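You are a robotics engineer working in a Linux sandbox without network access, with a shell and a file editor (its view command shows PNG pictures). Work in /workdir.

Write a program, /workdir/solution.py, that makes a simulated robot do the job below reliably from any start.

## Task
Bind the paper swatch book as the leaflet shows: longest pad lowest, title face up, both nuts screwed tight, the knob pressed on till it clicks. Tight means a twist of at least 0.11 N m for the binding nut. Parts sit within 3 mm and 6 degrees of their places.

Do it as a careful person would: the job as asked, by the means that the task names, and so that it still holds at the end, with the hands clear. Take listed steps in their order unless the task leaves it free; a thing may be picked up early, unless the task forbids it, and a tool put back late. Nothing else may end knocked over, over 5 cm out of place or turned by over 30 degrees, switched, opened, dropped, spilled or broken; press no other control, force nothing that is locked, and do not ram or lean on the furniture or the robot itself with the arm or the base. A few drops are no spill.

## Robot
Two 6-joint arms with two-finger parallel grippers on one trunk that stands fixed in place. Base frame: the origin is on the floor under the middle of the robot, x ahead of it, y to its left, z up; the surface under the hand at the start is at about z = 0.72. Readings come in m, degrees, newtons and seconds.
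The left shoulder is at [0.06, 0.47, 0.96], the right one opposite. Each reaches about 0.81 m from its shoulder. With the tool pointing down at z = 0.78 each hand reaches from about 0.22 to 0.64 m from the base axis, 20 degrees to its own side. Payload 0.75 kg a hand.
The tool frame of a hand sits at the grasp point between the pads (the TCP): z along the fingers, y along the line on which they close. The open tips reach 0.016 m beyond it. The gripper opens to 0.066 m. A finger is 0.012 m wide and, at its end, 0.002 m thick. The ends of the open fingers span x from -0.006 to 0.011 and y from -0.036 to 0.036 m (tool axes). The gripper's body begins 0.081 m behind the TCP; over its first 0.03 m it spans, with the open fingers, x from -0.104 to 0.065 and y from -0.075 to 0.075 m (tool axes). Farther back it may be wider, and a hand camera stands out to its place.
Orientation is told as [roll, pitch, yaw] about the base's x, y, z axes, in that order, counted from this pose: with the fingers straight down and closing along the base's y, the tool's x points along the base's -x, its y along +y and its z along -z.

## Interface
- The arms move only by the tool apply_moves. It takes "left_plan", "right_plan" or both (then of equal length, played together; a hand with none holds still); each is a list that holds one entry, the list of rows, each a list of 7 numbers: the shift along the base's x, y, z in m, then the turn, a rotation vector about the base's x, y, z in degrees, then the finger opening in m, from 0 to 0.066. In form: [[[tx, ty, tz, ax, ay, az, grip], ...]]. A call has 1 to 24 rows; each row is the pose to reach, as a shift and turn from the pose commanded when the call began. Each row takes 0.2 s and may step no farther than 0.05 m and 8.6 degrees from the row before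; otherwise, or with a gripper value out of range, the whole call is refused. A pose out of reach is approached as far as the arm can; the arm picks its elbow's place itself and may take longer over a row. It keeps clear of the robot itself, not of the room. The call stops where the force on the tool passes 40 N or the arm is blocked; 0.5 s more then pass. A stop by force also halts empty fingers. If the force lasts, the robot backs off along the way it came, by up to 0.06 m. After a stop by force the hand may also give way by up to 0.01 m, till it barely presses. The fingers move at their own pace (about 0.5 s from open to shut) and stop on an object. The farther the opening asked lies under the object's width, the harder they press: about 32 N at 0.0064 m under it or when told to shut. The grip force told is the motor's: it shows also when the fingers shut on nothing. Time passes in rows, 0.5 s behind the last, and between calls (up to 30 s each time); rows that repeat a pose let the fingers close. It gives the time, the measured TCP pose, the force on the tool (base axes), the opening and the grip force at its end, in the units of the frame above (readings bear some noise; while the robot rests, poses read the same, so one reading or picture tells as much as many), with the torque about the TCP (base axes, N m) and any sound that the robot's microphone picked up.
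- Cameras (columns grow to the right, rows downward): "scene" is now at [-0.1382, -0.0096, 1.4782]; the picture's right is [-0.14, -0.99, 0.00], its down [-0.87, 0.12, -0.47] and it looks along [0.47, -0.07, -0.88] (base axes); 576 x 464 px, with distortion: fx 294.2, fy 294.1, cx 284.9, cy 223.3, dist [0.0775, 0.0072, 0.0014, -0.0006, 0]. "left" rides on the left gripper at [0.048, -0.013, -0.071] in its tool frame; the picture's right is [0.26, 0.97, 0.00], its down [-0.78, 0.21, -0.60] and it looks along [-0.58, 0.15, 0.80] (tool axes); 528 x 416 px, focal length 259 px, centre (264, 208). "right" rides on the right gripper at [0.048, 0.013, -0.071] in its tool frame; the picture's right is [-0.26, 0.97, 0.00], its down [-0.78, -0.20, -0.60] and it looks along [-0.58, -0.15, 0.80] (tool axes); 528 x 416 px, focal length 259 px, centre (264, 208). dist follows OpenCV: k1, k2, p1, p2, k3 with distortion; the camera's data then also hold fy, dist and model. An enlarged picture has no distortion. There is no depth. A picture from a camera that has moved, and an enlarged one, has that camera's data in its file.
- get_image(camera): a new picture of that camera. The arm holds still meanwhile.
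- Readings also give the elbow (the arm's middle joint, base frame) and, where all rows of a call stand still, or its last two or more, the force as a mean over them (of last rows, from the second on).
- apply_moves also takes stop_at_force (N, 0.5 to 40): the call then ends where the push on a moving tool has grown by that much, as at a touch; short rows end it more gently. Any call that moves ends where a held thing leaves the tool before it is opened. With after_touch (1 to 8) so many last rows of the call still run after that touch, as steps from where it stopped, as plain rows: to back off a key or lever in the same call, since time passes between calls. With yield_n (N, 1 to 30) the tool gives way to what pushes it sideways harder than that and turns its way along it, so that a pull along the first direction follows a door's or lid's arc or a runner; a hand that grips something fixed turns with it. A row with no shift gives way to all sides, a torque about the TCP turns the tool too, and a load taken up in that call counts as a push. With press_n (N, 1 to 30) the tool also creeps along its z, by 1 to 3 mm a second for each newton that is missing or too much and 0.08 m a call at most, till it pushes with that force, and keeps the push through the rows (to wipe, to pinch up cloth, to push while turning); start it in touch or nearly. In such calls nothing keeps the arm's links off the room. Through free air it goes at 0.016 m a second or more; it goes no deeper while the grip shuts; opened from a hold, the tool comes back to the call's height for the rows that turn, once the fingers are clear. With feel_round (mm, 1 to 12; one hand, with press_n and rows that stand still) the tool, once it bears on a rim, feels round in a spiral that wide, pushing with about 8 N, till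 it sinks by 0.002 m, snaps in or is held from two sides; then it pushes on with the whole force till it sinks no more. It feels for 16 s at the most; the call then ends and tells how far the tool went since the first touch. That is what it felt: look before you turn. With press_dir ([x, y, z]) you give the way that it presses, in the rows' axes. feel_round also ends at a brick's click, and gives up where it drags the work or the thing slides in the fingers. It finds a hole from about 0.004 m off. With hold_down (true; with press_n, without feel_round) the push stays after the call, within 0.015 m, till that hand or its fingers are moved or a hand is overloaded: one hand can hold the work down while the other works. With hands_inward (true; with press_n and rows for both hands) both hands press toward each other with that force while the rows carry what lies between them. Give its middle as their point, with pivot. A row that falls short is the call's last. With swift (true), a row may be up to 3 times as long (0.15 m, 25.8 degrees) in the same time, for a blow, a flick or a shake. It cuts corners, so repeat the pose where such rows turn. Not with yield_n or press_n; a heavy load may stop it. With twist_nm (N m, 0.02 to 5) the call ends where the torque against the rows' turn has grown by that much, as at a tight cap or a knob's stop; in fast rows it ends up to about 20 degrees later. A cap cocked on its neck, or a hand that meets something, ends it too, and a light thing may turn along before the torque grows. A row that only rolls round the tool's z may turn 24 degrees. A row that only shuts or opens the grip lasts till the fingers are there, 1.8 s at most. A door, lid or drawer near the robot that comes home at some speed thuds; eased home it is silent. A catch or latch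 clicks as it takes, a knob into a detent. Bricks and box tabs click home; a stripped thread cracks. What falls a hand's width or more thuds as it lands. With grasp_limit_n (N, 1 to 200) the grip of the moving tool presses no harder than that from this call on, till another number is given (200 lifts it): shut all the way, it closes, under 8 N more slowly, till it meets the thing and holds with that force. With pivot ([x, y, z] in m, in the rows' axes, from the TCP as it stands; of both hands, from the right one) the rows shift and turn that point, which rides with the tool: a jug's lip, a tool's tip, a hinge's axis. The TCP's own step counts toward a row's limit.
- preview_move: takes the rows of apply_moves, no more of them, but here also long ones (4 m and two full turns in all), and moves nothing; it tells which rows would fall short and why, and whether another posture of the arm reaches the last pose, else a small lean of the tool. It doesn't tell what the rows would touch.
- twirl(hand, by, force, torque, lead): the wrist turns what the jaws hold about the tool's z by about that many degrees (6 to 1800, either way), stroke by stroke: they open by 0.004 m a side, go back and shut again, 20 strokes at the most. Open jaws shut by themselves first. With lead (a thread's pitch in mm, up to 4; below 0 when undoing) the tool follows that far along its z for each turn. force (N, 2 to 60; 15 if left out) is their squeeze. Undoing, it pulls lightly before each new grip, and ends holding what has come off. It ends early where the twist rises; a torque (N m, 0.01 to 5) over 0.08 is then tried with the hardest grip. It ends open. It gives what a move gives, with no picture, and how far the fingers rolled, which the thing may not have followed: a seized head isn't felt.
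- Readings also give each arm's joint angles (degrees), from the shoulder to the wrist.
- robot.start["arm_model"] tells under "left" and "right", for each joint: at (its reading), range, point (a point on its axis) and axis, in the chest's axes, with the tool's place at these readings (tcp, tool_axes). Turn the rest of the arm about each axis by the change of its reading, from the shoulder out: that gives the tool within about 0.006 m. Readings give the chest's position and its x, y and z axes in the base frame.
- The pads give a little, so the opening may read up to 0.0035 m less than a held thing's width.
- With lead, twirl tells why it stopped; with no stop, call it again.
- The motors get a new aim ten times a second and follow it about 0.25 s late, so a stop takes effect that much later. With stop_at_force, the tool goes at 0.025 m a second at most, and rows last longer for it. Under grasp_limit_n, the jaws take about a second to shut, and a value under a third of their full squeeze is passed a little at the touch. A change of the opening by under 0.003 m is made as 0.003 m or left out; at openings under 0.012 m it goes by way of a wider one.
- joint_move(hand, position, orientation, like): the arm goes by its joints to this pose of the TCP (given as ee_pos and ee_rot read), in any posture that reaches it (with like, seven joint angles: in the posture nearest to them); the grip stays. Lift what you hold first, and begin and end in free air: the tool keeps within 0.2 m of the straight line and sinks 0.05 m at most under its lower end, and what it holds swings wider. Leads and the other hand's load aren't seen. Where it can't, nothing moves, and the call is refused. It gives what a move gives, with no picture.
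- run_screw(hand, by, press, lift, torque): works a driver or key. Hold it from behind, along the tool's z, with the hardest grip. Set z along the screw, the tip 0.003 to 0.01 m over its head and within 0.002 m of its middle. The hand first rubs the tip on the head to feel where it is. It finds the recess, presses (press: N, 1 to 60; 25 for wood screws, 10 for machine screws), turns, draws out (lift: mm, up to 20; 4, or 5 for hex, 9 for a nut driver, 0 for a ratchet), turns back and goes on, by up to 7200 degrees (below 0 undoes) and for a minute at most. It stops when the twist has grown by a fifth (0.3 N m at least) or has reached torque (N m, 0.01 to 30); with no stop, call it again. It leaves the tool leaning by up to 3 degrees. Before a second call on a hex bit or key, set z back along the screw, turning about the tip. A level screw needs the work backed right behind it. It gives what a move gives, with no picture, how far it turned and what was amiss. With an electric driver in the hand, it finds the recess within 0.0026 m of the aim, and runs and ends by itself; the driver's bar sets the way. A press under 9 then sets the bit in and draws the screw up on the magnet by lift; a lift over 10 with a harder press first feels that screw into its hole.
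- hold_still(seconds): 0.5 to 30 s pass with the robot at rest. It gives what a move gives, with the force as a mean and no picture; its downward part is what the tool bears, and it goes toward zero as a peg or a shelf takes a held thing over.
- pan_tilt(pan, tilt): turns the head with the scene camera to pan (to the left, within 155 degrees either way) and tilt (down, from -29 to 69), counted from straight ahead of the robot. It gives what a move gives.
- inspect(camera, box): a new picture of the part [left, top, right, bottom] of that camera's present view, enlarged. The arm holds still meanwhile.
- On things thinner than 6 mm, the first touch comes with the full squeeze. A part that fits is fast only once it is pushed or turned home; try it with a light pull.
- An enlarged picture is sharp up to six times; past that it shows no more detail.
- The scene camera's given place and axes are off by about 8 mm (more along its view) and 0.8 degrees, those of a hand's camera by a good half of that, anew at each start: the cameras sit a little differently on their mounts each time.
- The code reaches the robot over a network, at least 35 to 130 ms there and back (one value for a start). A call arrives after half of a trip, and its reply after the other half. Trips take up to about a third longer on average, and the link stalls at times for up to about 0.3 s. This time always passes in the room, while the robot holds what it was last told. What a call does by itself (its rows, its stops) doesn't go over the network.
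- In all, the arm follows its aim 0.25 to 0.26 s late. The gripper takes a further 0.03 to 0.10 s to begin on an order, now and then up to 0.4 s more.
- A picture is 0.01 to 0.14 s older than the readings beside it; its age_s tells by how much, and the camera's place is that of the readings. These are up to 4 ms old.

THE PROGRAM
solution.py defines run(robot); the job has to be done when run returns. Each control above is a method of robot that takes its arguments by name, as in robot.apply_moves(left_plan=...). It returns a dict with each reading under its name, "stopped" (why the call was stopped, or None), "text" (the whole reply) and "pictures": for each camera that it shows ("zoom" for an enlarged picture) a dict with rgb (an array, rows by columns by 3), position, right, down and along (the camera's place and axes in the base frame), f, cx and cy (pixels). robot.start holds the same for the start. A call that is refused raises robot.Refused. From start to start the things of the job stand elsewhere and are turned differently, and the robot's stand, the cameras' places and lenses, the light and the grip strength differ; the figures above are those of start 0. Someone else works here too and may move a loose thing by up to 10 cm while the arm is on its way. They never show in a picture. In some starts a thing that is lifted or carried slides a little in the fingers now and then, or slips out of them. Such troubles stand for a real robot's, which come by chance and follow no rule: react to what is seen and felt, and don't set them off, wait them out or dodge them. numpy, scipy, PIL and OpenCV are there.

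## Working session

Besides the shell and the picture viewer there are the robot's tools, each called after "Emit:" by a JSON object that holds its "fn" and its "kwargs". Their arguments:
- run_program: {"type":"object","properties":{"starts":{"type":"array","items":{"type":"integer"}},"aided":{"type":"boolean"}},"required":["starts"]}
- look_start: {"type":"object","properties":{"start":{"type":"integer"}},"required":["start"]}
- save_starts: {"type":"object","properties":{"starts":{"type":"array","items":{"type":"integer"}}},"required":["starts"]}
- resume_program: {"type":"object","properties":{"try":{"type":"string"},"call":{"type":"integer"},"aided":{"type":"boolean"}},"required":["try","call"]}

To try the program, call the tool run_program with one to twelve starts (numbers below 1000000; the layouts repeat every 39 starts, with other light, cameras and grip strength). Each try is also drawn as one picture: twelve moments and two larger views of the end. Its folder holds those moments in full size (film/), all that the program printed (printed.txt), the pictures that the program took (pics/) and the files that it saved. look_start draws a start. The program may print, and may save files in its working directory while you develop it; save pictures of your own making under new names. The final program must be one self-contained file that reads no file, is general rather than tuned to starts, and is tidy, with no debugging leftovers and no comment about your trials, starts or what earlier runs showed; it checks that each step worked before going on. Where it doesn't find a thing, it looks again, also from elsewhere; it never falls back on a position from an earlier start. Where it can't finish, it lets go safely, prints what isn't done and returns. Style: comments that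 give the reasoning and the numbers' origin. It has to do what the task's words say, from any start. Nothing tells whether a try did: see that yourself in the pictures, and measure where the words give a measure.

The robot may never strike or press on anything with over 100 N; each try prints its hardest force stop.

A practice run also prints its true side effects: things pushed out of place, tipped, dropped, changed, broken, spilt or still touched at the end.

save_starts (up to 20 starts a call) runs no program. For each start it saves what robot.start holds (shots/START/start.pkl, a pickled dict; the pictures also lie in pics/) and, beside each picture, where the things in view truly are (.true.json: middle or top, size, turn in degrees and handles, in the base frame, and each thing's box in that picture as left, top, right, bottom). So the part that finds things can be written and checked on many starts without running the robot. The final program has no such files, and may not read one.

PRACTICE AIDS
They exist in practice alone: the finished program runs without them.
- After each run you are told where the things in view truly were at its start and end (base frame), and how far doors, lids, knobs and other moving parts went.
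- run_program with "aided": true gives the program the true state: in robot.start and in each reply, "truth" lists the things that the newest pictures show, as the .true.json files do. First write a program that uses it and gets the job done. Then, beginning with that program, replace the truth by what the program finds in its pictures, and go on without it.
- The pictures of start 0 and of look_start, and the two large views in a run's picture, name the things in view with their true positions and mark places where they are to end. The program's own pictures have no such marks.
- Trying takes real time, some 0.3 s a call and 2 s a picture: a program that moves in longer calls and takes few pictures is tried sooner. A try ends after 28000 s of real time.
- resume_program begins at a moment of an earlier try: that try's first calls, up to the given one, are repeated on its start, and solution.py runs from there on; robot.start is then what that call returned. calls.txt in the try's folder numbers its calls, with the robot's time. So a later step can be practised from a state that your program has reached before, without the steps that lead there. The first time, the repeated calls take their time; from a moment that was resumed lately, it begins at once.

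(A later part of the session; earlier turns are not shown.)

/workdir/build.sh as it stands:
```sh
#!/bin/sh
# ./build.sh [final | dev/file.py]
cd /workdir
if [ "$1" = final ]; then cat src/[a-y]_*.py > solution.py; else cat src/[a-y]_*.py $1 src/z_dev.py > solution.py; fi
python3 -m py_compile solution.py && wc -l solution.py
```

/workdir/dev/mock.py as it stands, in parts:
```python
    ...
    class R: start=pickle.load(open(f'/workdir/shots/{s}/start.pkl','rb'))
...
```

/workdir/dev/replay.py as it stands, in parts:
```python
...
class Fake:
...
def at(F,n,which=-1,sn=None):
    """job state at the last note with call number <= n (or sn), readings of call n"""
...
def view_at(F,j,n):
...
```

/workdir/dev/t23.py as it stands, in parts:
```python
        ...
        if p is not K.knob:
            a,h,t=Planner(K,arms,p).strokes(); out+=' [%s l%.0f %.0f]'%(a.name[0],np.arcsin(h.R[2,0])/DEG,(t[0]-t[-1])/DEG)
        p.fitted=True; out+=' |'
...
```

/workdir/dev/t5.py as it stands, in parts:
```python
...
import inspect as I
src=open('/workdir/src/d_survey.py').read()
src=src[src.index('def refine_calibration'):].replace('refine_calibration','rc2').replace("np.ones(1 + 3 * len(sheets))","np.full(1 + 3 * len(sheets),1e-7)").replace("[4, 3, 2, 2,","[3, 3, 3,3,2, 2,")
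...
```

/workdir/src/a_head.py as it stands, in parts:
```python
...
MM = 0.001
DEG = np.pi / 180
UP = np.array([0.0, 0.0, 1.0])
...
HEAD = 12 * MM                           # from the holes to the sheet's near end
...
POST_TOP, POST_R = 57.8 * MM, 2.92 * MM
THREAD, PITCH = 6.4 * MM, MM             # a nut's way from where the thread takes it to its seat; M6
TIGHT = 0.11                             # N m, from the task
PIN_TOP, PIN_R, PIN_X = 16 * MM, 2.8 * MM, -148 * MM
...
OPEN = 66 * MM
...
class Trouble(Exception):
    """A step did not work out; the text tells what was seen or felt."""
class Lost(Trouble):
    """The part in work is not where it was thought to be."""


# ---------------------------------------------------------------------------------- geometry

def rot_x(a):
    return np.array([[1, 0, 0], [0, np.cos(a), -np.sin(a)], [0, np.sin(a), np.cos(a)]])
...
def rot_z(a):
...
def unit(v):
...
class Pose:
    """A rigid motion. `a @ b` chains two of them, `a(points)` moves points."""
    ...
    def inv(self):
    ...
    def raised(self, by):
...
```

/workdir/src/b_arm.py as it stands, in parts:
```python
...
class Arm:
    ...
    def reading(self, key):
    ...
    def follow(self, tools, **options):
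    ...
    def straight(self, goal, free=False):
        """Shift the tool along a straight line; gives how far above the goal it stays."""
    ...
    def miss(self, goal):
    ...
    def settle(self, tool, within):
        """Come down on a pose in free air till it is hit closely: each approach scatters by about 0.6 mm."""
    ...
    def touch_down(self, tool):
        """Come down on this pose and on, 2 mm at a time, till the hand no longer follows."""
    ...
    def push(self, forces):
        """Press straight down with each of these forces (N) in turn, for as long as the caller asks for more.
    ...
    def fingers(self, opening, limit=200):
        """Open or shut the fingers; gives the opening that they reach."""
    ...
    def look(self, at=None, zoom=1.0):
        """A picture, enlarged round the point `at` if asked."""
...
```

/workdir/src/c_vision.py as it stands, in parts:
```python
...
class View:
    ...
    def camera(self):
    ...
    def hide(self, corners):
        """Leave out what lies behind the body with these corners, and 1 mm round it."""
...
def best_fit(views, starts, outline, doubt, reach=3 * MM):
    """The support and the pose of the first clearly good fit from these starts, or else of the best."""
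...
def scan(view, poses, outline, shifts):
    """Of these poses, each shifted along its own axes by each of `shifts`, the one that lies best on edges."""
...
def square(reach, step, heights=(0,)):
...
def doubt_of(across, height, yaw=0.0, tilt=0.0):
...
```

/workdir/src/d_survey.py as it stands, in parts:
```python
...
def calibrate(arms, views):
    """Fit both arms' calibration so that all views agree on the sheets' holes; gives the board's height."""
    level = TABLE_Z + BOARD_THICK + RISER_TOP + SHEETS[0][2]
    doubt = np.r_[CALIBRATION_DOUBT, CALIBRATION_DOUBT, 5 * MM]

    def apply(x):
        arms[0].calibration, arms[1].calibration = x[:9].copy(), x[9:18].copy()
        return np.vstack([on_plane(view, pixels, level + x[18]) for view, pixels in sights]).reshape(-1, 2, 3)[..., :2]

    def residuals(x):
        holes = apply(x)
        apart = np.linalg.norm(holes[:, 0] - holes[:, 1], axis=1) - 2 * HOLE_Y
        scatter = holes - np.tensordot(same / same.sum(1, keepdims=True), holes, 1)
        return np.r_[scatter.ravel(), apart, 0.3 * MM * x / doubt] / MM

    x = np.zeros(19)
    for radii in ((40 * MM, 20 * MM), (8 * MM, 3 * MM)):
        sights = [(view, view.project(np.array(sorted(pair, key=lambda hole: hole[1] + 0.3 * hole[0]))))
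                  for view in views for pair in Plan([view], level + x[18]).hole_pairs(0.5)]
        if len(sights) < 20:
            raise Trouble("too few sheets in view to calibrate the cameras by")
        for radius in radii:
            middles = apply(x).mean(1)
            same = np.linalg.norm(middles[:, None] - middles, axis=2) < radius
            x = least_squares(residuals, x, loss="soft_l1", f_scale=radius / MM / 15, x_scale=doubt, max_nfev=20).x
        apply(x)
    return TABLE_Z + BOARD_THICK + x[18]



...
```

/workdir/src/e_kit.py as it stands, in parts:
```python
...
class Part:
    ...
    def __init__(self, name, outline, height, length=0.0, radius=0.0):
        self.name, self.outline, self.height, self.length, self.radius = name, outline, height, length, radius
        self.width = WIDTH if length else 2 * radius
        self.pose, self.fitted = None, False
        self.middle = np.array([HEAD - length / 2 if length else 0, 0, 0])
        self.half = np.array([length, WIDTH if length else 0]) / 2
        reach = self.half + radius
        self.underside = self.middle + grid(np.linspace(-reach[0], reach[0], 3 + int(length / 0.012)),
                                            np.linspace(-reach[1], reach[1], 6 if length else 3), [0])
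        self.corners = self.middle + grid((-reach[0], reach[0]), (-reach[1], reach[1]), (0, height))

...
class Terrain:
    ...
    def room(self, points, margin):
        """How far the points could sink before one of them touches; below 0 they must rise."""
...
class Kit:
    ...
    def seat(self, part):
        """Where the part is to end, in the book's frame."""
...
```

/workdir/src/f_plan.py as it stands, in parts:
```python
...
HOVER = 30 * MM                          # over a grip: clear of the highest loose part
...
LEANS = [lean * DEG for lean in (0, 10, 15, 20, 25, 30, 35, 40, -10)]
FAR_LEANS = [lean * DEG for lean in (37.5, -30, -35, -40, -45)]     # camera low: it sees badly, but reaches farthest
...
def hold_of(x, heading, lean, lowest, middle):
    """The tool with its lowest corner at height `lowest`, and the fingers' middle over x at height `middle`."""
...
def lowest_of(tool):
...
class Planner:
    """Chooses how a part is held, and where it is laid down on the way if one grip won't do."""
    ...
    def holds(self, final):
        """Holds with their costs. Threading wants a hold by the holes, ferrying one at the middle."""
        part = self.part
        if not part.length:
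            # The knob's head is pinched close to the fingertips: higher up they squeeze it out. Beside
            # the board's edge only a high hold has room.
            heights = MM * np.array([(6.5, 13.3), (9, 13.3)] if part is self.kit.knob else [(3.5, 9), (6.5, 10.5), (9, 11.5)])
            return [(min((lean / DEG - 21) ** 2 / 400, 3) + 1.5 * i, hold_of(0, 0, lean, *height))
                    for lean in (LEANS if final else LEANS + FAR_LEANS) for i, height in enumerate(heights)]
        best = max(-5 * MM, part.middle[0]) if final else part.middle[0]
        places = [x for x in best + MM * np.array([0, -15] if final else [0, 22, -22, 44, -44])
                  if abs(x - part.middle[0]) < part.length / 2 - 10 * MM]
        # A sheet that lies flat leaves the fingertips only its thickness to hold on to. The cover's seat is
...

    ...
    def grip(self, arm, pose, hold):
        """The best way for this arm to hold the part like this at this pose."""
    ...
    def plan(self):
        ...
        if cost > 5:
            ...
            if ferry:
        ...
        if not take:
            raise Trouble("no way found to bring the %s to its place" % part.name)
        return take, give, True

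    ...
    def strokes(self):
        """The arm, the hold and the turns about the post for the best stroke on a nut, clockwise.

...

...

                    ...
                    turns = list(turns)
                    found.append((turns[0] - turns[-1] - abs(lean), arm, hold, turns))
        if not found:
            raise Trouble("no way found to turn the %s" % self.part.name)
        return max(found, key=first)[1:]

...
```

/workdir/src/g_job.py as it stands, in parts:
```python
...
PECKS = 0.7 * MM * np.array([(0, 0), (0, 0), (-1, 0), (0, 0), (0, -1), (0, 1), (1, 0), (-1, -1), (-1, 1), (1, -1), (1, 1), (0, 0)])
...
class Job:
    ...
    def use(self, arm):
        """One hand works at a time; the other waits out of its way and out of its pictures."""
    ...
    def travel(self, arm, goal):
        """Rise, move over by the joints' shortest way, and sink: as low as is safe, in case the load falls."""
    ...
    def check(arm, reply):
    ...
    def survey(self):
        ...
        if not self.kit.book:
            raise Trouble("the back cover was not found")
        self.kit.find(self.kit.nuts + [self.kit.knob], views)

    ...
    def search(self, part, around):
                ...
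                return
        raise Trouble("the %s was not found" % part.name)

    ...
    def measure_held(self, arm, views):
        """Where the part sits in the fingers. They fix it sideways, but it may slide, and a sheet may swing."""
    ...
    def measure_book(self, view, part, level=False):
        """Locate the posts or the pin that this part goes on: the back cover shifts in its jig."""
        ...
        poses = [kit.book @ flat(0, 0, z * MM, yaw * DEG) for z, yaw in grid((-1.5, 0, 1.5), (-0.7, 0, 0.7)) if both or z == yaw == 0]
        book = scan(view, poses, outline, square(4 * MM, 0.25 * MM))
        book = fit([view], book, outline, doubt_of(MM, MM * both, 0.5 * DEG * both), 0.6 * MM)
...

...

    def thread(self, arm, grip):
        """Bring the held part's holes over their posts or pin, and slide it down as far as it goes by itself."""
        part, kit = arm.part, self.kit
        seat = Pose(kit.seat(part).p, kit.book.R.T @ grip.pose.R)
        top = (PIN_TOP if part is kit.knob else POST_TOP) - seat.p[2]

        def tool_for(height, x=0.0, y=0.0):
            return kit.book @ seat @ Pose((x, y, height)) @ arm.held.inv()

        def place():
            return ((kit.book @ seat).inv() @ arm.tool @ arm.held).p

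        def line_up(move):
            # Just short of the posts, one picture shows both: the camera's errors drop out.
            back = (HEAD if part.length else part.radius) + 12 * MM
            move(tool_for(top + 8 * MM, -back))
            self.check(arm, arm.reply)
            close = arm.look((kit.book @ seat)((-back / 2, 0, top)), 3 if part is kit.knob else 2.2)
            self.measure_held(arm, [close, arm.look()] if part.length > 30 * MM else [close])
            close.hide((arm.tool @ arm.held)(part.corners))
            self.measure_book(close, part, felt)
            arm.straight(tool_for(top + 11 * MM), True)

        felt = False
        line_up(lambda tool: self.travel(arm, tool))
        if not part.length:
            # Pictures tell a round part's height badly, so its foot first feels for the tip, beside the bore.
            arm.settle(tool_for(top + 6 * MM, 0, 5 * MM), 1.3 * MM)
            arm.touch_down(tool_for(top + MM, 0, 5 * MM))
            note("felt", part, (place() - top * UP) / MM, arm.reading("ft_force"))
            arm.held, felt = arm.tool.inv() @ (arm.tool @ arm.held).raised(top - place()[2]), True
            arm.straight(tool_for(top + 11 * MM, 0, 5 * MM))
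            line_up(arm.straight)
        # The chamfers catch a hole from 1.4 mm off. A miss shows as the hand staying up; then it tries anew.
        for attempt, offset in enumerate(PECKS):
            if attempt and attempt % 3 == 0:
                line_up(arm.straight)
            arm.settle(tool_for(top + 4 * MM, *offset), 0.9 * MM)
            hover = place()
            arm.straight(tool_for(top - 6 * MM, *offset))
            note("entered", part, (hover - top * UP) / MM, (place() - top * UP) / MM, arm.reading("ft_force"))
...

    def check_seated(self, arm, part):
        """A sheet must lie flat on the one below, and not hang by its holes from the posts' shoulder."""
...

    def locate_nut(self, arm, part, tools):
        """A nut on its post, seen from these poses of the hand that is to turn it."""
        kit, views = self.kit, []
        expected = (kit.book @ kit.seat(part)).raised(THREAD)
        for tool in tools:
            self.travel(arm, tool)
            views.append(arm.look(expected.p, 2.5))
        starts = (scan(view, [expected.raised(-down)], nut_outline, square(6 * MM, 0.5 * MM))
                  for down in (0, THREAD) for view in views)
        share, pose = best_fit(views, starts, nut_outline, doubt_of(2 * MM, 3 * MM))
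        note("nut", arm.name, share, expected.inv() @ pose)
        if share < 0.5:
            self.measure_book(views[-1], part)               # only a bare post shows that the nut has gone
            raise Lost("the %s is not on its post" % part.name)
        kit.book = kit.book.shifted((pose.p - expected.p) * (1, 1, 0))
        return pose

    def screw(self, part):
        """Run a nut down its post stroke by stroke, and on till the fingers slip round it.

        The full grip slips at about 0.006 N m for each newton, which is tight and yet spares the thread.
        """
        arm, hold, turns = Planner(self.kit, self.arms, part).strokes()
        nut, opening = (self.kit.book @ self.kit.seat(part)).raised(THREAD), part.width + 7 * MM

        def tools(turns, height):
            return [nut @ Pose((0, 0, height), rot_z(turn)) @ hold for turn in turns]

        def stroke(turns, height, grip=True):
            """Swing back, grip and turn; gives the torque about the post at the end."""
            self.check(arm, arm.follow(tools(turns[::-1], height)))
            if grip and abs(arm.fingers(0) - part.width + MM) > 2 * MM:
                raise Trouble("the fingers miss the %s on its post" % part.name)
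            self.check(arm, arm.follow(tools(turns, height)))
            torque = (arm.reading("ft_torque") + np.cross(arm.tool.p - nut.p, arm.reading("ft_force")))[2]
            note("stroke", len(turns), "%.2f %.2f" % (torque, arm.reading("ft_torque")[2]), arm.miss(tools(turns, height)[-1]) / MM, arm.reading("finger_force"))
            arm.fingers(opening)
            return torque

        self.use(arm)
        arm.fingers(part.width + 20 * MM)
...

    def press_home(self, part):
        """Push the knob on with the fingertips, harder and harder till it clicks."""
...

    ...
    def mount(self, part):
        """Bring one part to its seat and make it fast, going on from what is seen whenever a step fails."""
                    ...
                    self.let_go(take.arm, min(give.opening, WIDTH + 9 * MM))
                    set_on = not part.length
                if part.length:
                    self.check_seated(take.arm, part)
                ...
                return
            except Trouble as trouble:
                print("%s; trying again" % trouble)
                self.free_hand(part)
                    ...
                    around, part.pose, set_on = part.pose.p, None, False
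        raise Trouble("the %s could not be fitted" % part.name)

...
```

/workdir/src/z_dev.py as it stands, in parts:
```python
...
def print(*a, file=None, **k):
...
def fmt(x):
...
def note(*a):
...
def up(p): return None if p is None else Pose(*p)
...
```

View /workdir/v.png

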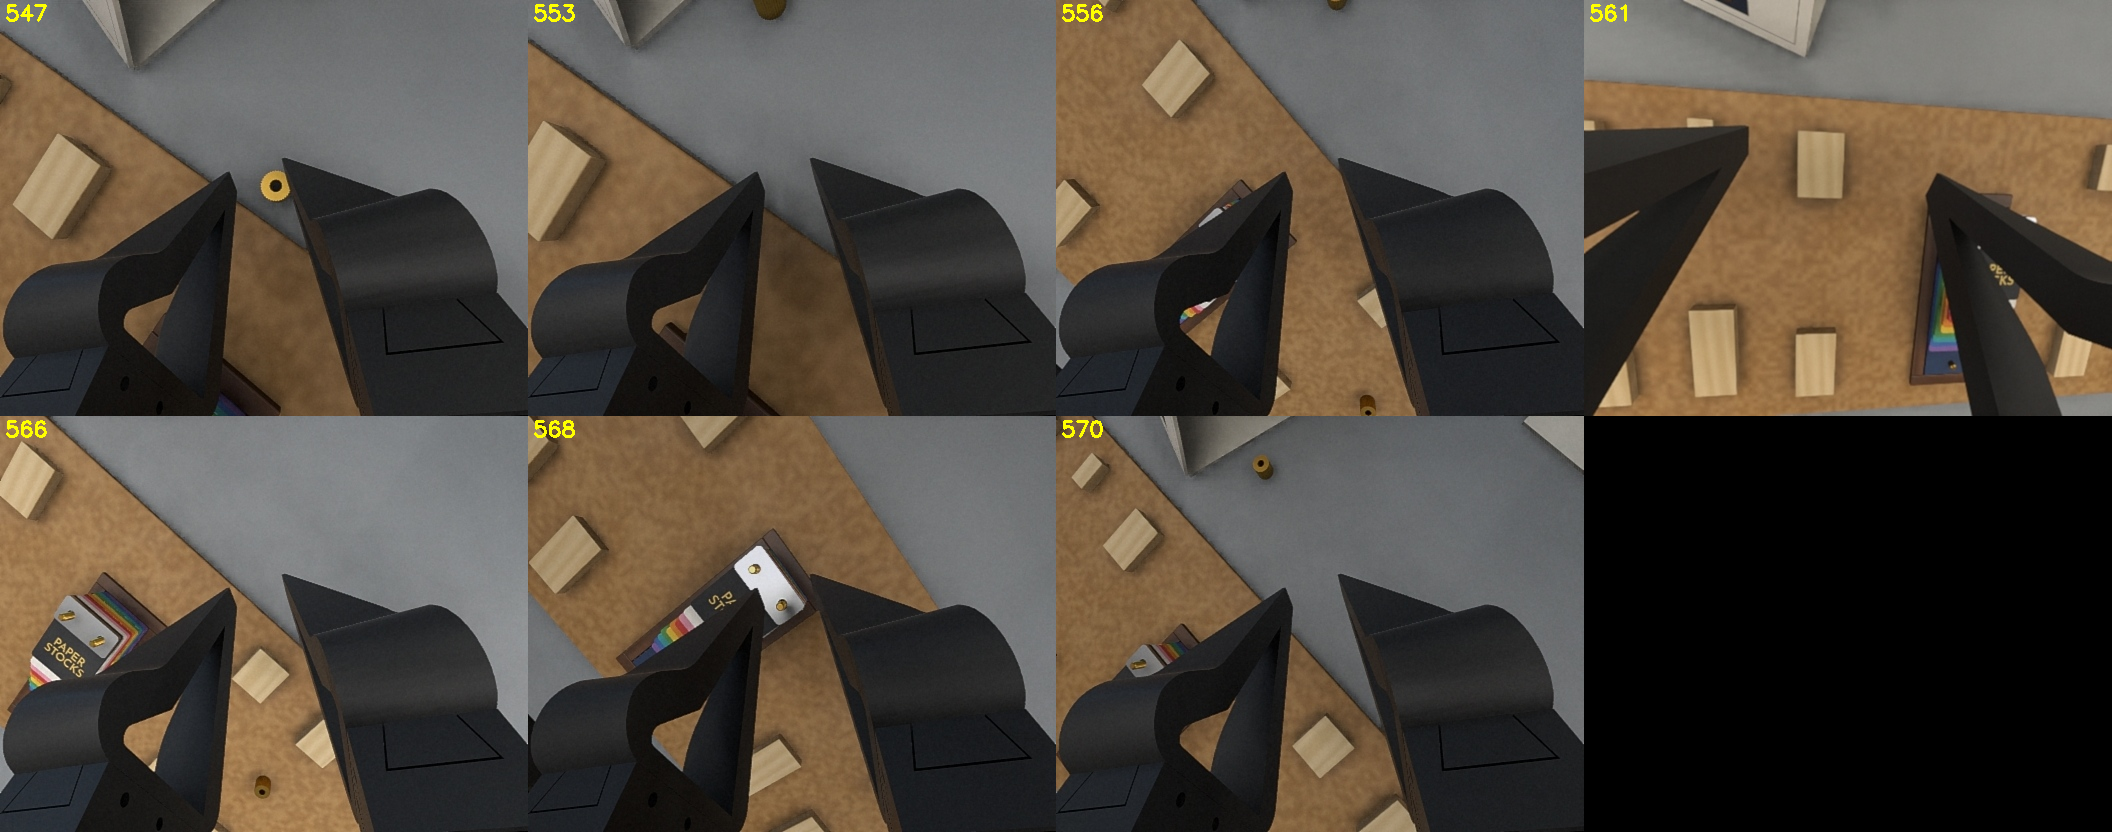

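```bash
cd /workdir; cp -r src /tmp/src_041
python3 - <<'E'
import re
p='/workdir/src/g_job.py'; s=open(p).read()

a=s.index("    def locate_nut("); b=s.index("    def press_home(")
s=s[:a]+'''    def locate_nut(self, arm, part, tools):
        """A nut on its post, seen from these poses of the hand that is to turn it: where the lines of sight meet."""
        expected, sights = (self.kit.book @ self.kit.seat(part)).raised(max(THREAD - part.screwed, 0)), []
        for tool in tools:
            self.travel(arm, tool)
            view = arm.look(expected.p, 2.5)
            start = scan(view, [expected], nut_outline, square(9 * MM, 0.5 * MM) @ view.camera.R.T @ expected.R)
            share, pose = best_fit([view], [start], nut_outline, doubt_of(2 * MM, 2 * MM), MM)
            note("sight", share, expected.inv() @ pose)
            if share > 0.55:
                along = unit(pose.p - view.camera.p)
                sights.append((np.eye(3) - 0.99 * np.outer(along, along), pose.p))
        if len(sights) < 2:
            self.measure_book(view, part)                    # only a bare post shows that the nut has gone
            raise Lost("the %s is not on its post" % part.name)
        nut = Pose(np.linalg.solve(sum(across for across, _ in sights), sum(across @ p for across, p in sights)), expected.R)
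        note("nut", arm.name, expected.inv() @ nut)
        return nut

    def screw(self, part):
        """Run a nut down its post stroke by stroke, and on till the fingers slip round it.

        The full grip slips at about 0.006 N m for each newton, which is tight and yet spares the thread.
        """
        arm, hold, turns = Planner(self.kit, self.arms, part).strokes()
        middle, opening = len(turns) // 2, part.width + 7 * MM
        short = turns[max(middle - 5, 0):middle + 4]

        def tools(turns, height):
            return [nut @ Pose((0, 0, height), rot_z(turn)) @ hold for turn in turns]

        def stroke(turns, grip=True):
            """Swing back, grip and turn; gives the torque about the post at the end."""
            path = tools(turns, begun - min(part.screwed, THREAD))
            self.check(arm, arm.follow(sweep[:sweep.index(turns[0])] and path[::-1]))
            if grip and abs(arm.fingers(0) - part.width + MM) > 2 * MM:
                raise Trouble("the fingers miss the %s on its post" % part.name)
            self.check(arm, arm.follow(path))
            torque = (arm.reading("ft_torque") + np.cross(arm.tool.p - nut.p, arm.reading("ft_force")))[2]
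            note("stroke", len(turns), "%.2f %.2f" % (torque, arm.reading("ft_torque")[2]), arm.miss(path[-1]) / MM, arm.reading("finger_force"))
            part.screwed += grip * PITCH * (turns[0] - turns[-1]) / (2 * np.pi)
            arm.fingers(opening)
            return torque

        self.use(arm)
        arm.fingers(part.width + 20 * MM)
        begun = min(part.screwed, THREAD)
        nut = (self.kit.book @ self.kit.seat(part)).raised(THREAD - begun)
        nut = self.locate_nut(arm, part, tools((turns[0], turns[middle], turns[-1]), 20 * MM))
        arm.fingers(opening)
        arm.settle(tools(turns, 14 * MM)[-1], 1.3 * MM)
        arm.straight(tools(turns, 0)[-1])
        while part.screwed < THREAD:
            stroke(turns)
        # The torque reading holds the joints' friction and scatters by 0.03 N m, so means are compared.
        for _ in range(3):
            idle, tight = np.mean([(stroke(short, False), stroke(short)) for _ in range(4)], axis=0)
            twist = tight - idle
            note("twist", "%.3f %.3f" % (twist, idle))
            if twist > 1.1 * TIGHT:
                break
            stroke(turns)
        arm.straight(arm.tool.raised(HOVER))
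        if twist < TIGHT / 2:
            raise Trouble("the %s does not get tight" % part.name)
        print("The %s is screwed down, with a twist of %.2f N m." % (part.name, twist))
        if twist < TIGHT:
            self.doubts.append("the %s may not be tight enough" % part.name)

'''+s[b:]
s=s.replace("self.check(arm, arm.follow(sweep[:sweep.index(turns[0])] and path[::-1]))","self.check(arm, arm.follow(path[::-1]))")
open(p,'w').write(s)
E
sed -n 1,400p dev/mock.py | head -40
```

```text
exec(open('/workdir/dev/replay.py').read())
import json
OFF=[(-49,222),(-53,-134),(-57,-310),(-61,310),(-65,134),(-69,-222),(113,310),(117,134),(121,-222),(126,-134),(130,222)]
def mock(s):
    T={}
    for f in glob.glob(f'/workdir/shots/{s}/pics/*.true.json')+glob.glob(f'/workdir/shots/{s}/*.true.json'):
        d=json.load(open(f)); d=d if isinstance(d,list) else d.get('things',d)
        for t in d: T[(t['name'],tuple(t.get('centre',t.get('top',[]))))]=t
    b=[k[1] for k in T if k[0]=='posted back cover']; b=b[0] if b else (.44,-.025)
    class R: start=pickle.load(open(f'/workdir/shots/{s}/start.pkl','rb'))
    arms=[Arm(R,h) for h in('left','right')]; K=Kit(); K.jig=K.book=flat(b[0]+.074,b[1],.729)
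    for p,(x,y) in zip(K.sheets,OFF): p.pose=flat(b[0]+x*MM+p.length/2-HEAD,b[1]+y*MM,.739)
    K.risers=[s.riser() for s in K.sheets]
    for p,k in zip(K.nuts,[k for k in T if k[0]=='binding nut']): p.pose=flat(*k[1][:2],.729 if k[1][2]>.73 else .72)
    for k in T:
        if k[0]=='pull knob': K.knob.pose=flat(*k[1][:2],.729 if k[1][2]>.73 else .72)
    return K,arms
def gs(g):
    t=g.pose@g.hold; tip=g.hold(TIPS); return '%s(%.0f,%.0f,%.0f y%.0f|x%.0f h%.0f l%.0f o%.0f c%.1f)'%(g.arm.name[0],*g.pose.p*1e3,g.pose.yaw/DEG,tip[0]*1e3,np.arctan2(g.hold.R[1,0],g.hold.R[0,0])/DEG,np.arcsin(g.hold.R[2,0])/DEG,g.opening*1e3,g.cost)
if __name__=='__main__':
  for s in map(int,sys.argv[1:]):
    K,arms=mock(s); print(s,K.book.p)
    for p in K.parts:
        if p.pose is None: continue
        for leg in range(3):
            t0=time.time()
            try: take,give,last=Planner(K,arms,p).plan()
            except Trouble as e: print('  ',e); break
            if not last or leg or not p.length: print('  ',p.name[:6],gs(take),'->',gs(give),round(time.time()-t0,1))
            p.pose=give.pose
            if last: break
        p.pose=K.book@K.seat(p); p.fitted=True
```

```bash
cd /workdir; python3 - <<'E'
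p='/workdir/src/g_job.py'; s=open(p).read()
a=s.index("    def screw("); b=s.index("    def press_home(")
s=s[:a]+'''    def screw(self, part):
        """Run a nut down its post stroke by stroke, and on till the fingers slip round it.

        The full grip slips at about 0.006 N m for each newton, which is tight and yet spares the thread.
        """
        arm, hold, start, end = Planner(self.kit, self.arms, part).strokes()
        middle, opening, begun = (start + end) / 2, part.width + 7 * MM, min(part.screwed, THREAD)

        def tool(turn, height=0.0):
            return nut @ Pose((0, 0, height + begun - min(part.screwed, THREAD)), rot_z(turn)) @ hold

        def swing(to):
            nonlocal turn
            turns, turn = np.linspace(turn, to, 2 + int(abs(to - turn) / (7.6 * DEG))), to
            self.check(arm, arm.follow([tool(each) for each in turns]))

        def stroke(start, end, grip=True):
            """Swing back, grip and turn; gives the torque about the post at the end."""
            swing(start)
            if grip and abs(arm.fingers(0) - part.width + MM) > 2 * MM:
                raise Trouble("the fingers miss the %s on its post" % part.name)
            swing(end)
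            torque = (arm.reading("ft_torque") + np.cross(arm.tool.p - nut.p, arm.reading("ft_force")))[2]
            note("stroke", int((start - end) / DEG), grip, "%.2f %.2f" % (torque, arm.reading("ft_torque")[2]), arm.miss(tool(end)) / MM, arm.reading("finger_force"))
            if grip:
                part.screwed += PITCH * (start - end) / (2 * np.pi)
                arm.fingers(opening)
            return torque

        self.use(arm)
        arm.fingers(part.width + 20 * MM)
        nut, turn = (self.kit.book @ self.kit.seat(part)).raised(THREAD - begun), end
        nut = self.locate_nut(arm, part, [tool(each, 20 * MM) for each in (start, middle, end)])
        arm.fingers(opening)
        arm.settle(tool(end, 14 * MM), 1.3 * MM)
        arm.straight(tool(end))
        while part.screwed < THREAD:
            stroke(start, end)
        # Halfway round, the fingers close across the arm, where it gives way easily: both then press alike.
        # The torque reading holds the joints' friction and scatters by 0.03 N m, so means are compared.
        last = min(middle + 35 * DEG, start), max(middle - 25 * DEG, end)
        for _ in range(3):
            twist = np.mean([stroke(*last) - stroke(*last, grip=False) for _ in range(4)])
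            note("twist", "%.3f" % twist)
            if twist > 1.1 * TIGHT:
                break
            stroke(start, end)
        arm.straight(arm.tool.raised(HOVER))
        if twist < TIGHT / 2:
            raise Trouble("the %s does not get tight" % part.name)
        print("The %s is screwed down, with a twist of %.2f N m." % (part.name, twist))
        if twist < TIGHT:
            self.doubts.append("the %s may not be tight enough" % part.name)

'''+s[b:]

# threading, split in three
a=s.index("    def thread("); b=s.index("    def check_seated(")
s=s[:a]+'''    def thread(self, arm, grip):
        """Bring the held part's holes over their posts or pin, and slide it down as far as it goes by itself."""
        part, kit = arm.part, self.kit
        seat = Pose(kit.seat(part).p, kit.book.R.T @ grip.pose.R)
        top = (PIN_TOP if part is kit.knob else POST_TOP) - seat.p[2]

        def tool_for(height, x=0.0, y=0.0):
            return kit.book @ seat @ Pose((x, y, height)) @ arm.held.inv()

        def height():
            return ((kit.book @ seat).inv() @ arm.tool @ arm.held).p[2]

        def place():
            return ((kit.book @ seat).inv() @ arm.tool @ arm.held).p

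        def line_up(move):
            # Just short of the posts, one picture shows both: the camera's errors drop out.
            back = (HEAD if part.length else part.radius) + 12 * MM
            move(tool_for(top + 8 * MM, -back))
            self.check(arm, arm.reply)
            close = arm.look((kit.book @ seat)((-back / 2, 0, top)), 3 if part is kit.knob else 2.2)
            self.measure_held(arm, [close, arm.look()] if part.length > 30 * MM else [close])
            close.hide((arm.tool @ arm.held)(part.corners))
            self.measure_book(close, part, felt)
            arm.straight(tool_for(top + 11 * MM), True)

        def enters(offset):
            """The chamfers catch a hole from 1.4 mm off. A miss shows as the hand staying up."""
            arm.settle(tool_for(top + 4 * MM, *offset), 0.9 * MM)
            note("hover", (place() - top * UP) / MM)
            if part.length:
                arm.straight(tool_for(top - 6 * MM, *offset))
                return height() < top - 2.5 * MM
            # A round part cocks if it is dragged, so it gets only a straight push. That is taken off
            # again before the hand rises: a nut that dropped in just then would lift the book.
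            arm.touch_down(tool_for(top + MM, *offset))
            note("touched", (place() - top * UP) / MM, arm.reading("ft_force"))
            pushes = arm.push((2, 4, 0))
            while height() > top - 2 * MM and next(pushes, None):
                note("pushed", (place() - top * UP) / MM, arm.reading("ft_force"))
            return height() < top - 2 * MM

        felt = False
        line_up(lambda tool: self.travel(arm, tool))
        if not part.length:
            # Pictures tell a round part's height badly, so its foot first feels for the tip, beside the bore.
            arm.settle(tool_for(top + 6 * MM, 0, 5 * MM), 1.3 * MM)
            arm.touch_down(tool_for(top + MM, 0, 5 * MM))
            note("felt", part, (place() - top * UP) / MM, arm.reading("ft_force"))
            arm.held, felt = arm.tool.inv() @ (arm.tool @ arm.held).raised(top - height()), True
            arm.straight(tool_for(top + 11 * MM, 0, 5 * MM))
            line_up(arm.straight)
        for attempt, offset in enumerate(PECKS):
            if attempt and (attempt % 3 == 0 or not part.length):
                line_up(arm.straight)
            entered = enters(offset)
            note("entered", part, entered, (place() - top * UP) / MM, arm.reading("ft_force"))
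            self.check(arm, arm.reply)
            if entered:
                break
            arm.straight(tool_for(top + 11 * MM))
        else:
            raise Trouble("the %s does not go on" % part.name)
        if not part.length:
            list(arm.push((3, 0)))
            note("down", part, (place() - top * UP) / MM, arm.reading("ft_force"))
            return
        # The fingertips end on the sheet below. Where the sheet catches sooner, it is raised and tried again.
        lowest, offsets = max(-lowest_of(arm.held.inv()), 0), iter(PECKS)
        offset = next(offsets)
        while height() > lowest + 1.5 * MM:
            before = height()
            arm.straight(tool_for(max(before - 8 * MM, lowest - 2 * MM), *offset))
            self.check(arm, arm.reply)
            if height() > max(before - 2 * MM, lowest + 1.5 * MM):
                note("caught", part, (place() - top * UP) / MM, lowest - top, arm.reading("ft_force"))
                offset = next(offsets, None)
                if offset is None:
                    break
                arm.straight(tool_for(before + 4 * MM, *offset))
        note("down", part, place() / MM, lowest, arm.reading("ft_force"))

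'''+s[b:]
s=s.replace("book = scan(view, poses, outline, square(4 * MM, 0.25 * MM))","book = scan(view, poses, outline, square(8 * MM, MM / 3))          # the two arms disagree by up to 5 mm")
s=s.replace("""                self.use(arm)
                self.travel(arm, tool)
                return arm.look()""","""                self.use(arm)
                self.travel(arm, tool)
                if arm.opening < OPEN:
                    arm.fingers(OPEN)
                return arm.look()""")
s=s.replace("""                    set_on = not part.length
""","""                    set_on, part.screwed = not part.length, 0.0
""")
open(p,'w').write(s)

p='/workdir/src/f_plan.py'; s=open(p).read()
s=s.replace('''"""The arm, the hold and the turns about the post for the best stroke on a nut, clockwise.''','''"""The arm, the hold, and the first and last turn about the post for the best stroke on a nut.''')
s=s.replace("found.append((turns[0] - turns[-1] - abs(lean), arm, hold, turns))","found.append((turns[0] - turns[-1] - abs(lean), arm, hold, turns[0], turns[-1]))")
s=s.replace("""            heights = MM * np.array([(6.5, 13.3), (9, 13.3)] if part is self.kit.knob else [(3.5, 9), (6.5, 10.5), (9, 11.5)])
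            return [(min((lean / DEG - 21) ** 2 / 400, 3) + 1.5 * i, hold_of(0, 0, lean, *height))
                    for lean in (LEANS if final else LEANS + FAR_LEANS) for i, height in enumerate(heights)]""",
"""            heights = MM * np.array([(6.5, 13.3), (9, 13.3)] if part is self.kit.knob else [(3.5, 9), (6.5, 10.5), (9, 11.5)])
            return [(min((lean / DEG - 21) ** 2 / 400, 3) + 1.5 * i, hold_of(0, 0, lean, *height))
                    for lean in (LEANS if final else LEANS + FAR_LEANS) for i, height in enumerate(heights[:1] if final else heights)]""")
s=s.replace("the board's edge only a high hold has room.","the board's edge only a high hold has room, but that is too shaky for threading.")
open(p,'w').write(s)
p='/workdir/src/e_kit.py'; s=open(p).read()
s=s.replace("        self.pose, self.fitted = None, False\n","        self.pose, self.fitted, self.screwed = None, False, 0.0\n")
open(p,'w').write(s)
p='/workdir/dev/t23.py'; s=open(p).read()
s=s.replace("a,h,t=Planner(K,arms,p).strokes()","a,h,*t=Planner(K,arms,p).strokes()")
open(p,'w').write(s)
E
cat > dev/t37.py <<'E'
exec(open('/workdir/dev/replay.py').read())
# line-of-sight location of nuts in old logs
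for d in sys.argv[1:]:
  F=Fake(d); base=F.L[0]['base']
  for n,name,_ in F.L[0]['notes']:
    if name!='nut': continue
    for m in range(n-5,n+1):
        if F.L[m-base]['fn']!='inspect': continue
        j=at(F,m,sn=n); k=j.kit; part=k.nuts[int(k.nuts[0].fitted)]; view=view_at(F,j,m)
        expected=(k.book@k.seat(part)).raised(THREAD); t0=time.time()
        start = scan(view, [expected], nut_outline, square(9 * MM, 0.5 * MM) @ view.camera.R.T @ expected.R)
        share, pose = best_fit([view], [start], nut_outline, doubt_of(2 * MM, 2 * MM), MM)
        print(d,m,round(share,2),fmt(expected.inv()@start),fmt(expected.inv()@pose),round(time.time()-t0,2))
E
python3 dev/t37.py 041_start8 041_start20 036; time python3 dev/t23.py 8 22 31 36 20 0 10 11
```

```text
041_start8 540 1.0 [1.6 -3.1 -0.9|0.0 0.0 0.0] [0.8 -4.1 1.4|0.0 -0.0 0.0] 0.04
041_start8 542 1.0 [0.8 -2.9 2.8|0.0 0.0 0.0] [1.0 -3.5 1.8|0.0 0.0 0.0] 0.03
041_start8 885 0.98 [0.4 1.5 0.9|0.0 0.0 0.0] [0.2 1.2 1.3|0.0 -0.0 -0.0] 0.03
041_start8 887 0.97 [1.2 0.9 0.0|0.0 0.0 0.0] [0.7 1.8 2.6|0.0 -0.0 0.0] 0.03
041_start20 477 0.92 [1.0 0.8 4.3|0.0 0.0 0.0] [0.7 0.2 5.0|-0.0 -0.0 -0.0] 0.03
041_start20 480 0.99 [0.7 0.4 2.1|0.0 0.0 0.0] [-0.9 0.9 3.1|0.0 0.0 -0.0] 0.03
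036 621 0.98 [1.8 -0.8 0.9|0.0 0.0 0.0] [0.2 -1.5 3.6|-0.0 0.0 0.0] 0.03
036 623 0.98 [-0.9 -0.4 0.0|0.0 0.0 0.0] [-0.2 -1.8 3.8|-0.0 0.0 -0.0] 0.03
036 758 0.97 [2.3 -0.1 1.5|0.0 0.0 0.0] [1.2 -0.5 3.2|0.0 0.0 -0.0] 0.03
036 760 0.92 [0.3 0.6 0.3|0.0 0.0 0.0] [0.7 -0.7 3.5|-0.0 0.0 0.0] 0.03
036 899 0.9 [-0.4 -0.2 -0.3|0.0 0.0 0.0] [0.4 -0.1 -2.3|0.0 0.0 -0.0] 0.03
036 901 0.92 [1.0 -0.9 -0.9|0.0 0.0 0.0] [0.5 -0.5 -2.2|-0.0 0.0 0.0] 0.03
8 [464. -75.]  l30/0.2 [r l0 165] | r20/0.0 [r l0 165] | r35/4.5 |
22 [ 514. -125.]  r-45/0.3> r20/0.0 [r l-10 165] | r20/0.0 [r l0 165] | r20/0.0 |
31 [514. -75.]  r40/4.7> r20/0.0 [r l-30 135] | r20/0.0 [r l-20 150] | r20/0.0 |
36 [514. -25.]  l40/3.6 [r l-40 105] | r35/1.1 [r l-35 120] |
20 [514. -25.]  r25/0.2 [r l-40 105] | l35/0.2 [r l-35 120] | r20/0.0 |
0 [ 464. -125.]  r20/0.0 [r l0 165] | r20/0.0 [r l0 165] | r20/0.0 |
10 [ 464. -175.]  r35/0.5 [r l0 165] | r35/0.2 [r l0 165] | r20/0.0 |
11 [ 464. -175.]  r30/0.0 [r l0 165] | r30/0.3 [r l0 165] | r20/0.0 |
real	0m19.852s
user	0m19.978s
sys	0m0.072s
```

```bash
cd /workdir; python3 - <<'E'
p='/workdir/src/a_head.py'; s=open(p).read()
s=s.replace('''    """The part in work is not where it was thought to be."""
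''','''    """The part in work is not where it was thought to be."""


class Impasse(Exception):
    """The job cannot go on, and trying again would not help."""
''')
open(p,'w').write(s)
p='/workdir/src/f_plan.py'; s=open(p).read()
s=s.replace('raise Trouble("no way found to bring','raise Impasse("no way found to bring').replace('raise Trouble("no way found to turn','raise Impasse("no way found to turn')
open(p,'w').write(s)
p='/workdir/src/d_survey.py'; s=open(p).read()
s=s.replace('raise Trouble("too few','raise Impasse("too few')
open(p,'w').write(s)
p='/workdir/src/g_job.py'; s=open(p).read()
s=s.replace('raise Trouble("the %s was not found"','raise Impasse("the %s was not found"').replace('raise Trouble("the back cover was not found")','raise Impasse("the back cover was not found")')
s=s.replace('raise Trouble("the %s could not be fitted"','raise Impasse("the %s could not be fitted"')
s=s.replace("        except Trouble as trouble:\n            print(\"Stopped: %s.\" % trouble)","        except (Trouble, Impasse) as trouble:\n            print(\"Stopped: %s.\" % trouble)")
open(p,'w').write(s)
E
cat > dev/r1.py <<'E'
RESUME=('041_start36',546)
def resumed(job):
    for part in job.kit.parts[11:]: job.mount(part)
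    job.use(None)
E
./build.sh dev/r1.py
```

```text
1628 solution.py
```

Emit:
{"fn": "resume_program", "kwargs": {"try": "041_start36", "call": 546, "aided": true}}

```text
start 36: the program ran to its end; ended at 1717 s after 515 calls; force stops 0; side effects: none; picture: runs/042_start36/film.png
truly, at the start (base frame, m): swatch pad middle [0.391, 0.197, 0.741], turned -90.0 degrees; swatch pad middle [0.387, -0.159, 0.741], turned -90.0 degrees; swatch pad middle [0.383, -0.335, 0.741], turned -90.0 degrees; swatch pad middle [0.379, 0.285, 0.741], turned -90.0 degrees; swatch pad middle [0.375, 0.109, 0.741], turned -90.0 degrees; swatch pad middle [0.371, -0.247, 0.741], turned -90.0 degrees; swatch pad middle [0.553, 0.285, 0.741], turned -90.0 degrees; swatch pad middle [0.557, 0.109, 0.741], turned -90.0 degrees; swatch pad middle [0.561, -0.247, 0.741], turned -90.0 degrees; front cover middle [0.566, -0.159, 0.74], turned -90.0 degrees; spine strip middle [0.57, 0.197, 0.74], turned -90.0 degrees; binding nut middle [0.657, 0.1, 0.726], turned 88.0 degrees; binding nut middle [0.567, -0.04, 0.735], turned -128.0 degrees; posted back cover middle [0.44, -0.025, 0.758], turned -90.0 degrees; swatch kit board middle [0.46, -0.025, 0.729], turned -90.0 degrees
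truly, at the end (base frame, m): swatch pad middle [0.456, -0.024, 0.737], turned -91.0 degrees; swatch pad middle [0.46, -0.025, 0.741], turned -91.0 degrees; swatch pad middle [0.464, -0.024, 0.745], turned -91.0 degrees; swatch pad middle [0.468, -0.024, 0.749], turned -91.0 degrees; swatch pad middle [0.472, -0.024, 0.753], turned -90.0 degrees; swatch pad middle [0.476, -0.024, 0.757], turned -90.0 degrees; swatch pad middle [0.48, -0.024, 0.761], turned -91.0 degrees; swatch pad middle [0.484, -0.024, 0.765], turned -91.0 degrees; swatch pad middle [0.488, -0.024, 0.769], turned -91.0 degrees; front cover middle [0.493, -0.024, 0.772], turned -91.0 degrees; binding nut middle [0.515, -0.01, 0.783], turned -46.0 degrees; pull knob middle [0.368, -0.024, 0.744], turned -87.0 degrees
The first nut is screwed down, with a twist of 0.16 N m.
the fingers miss the second nut on its post; trying again
The second nut is screwed down, with a twist of 0.10 N m.
1059 HEARD snap
cpu 7
```

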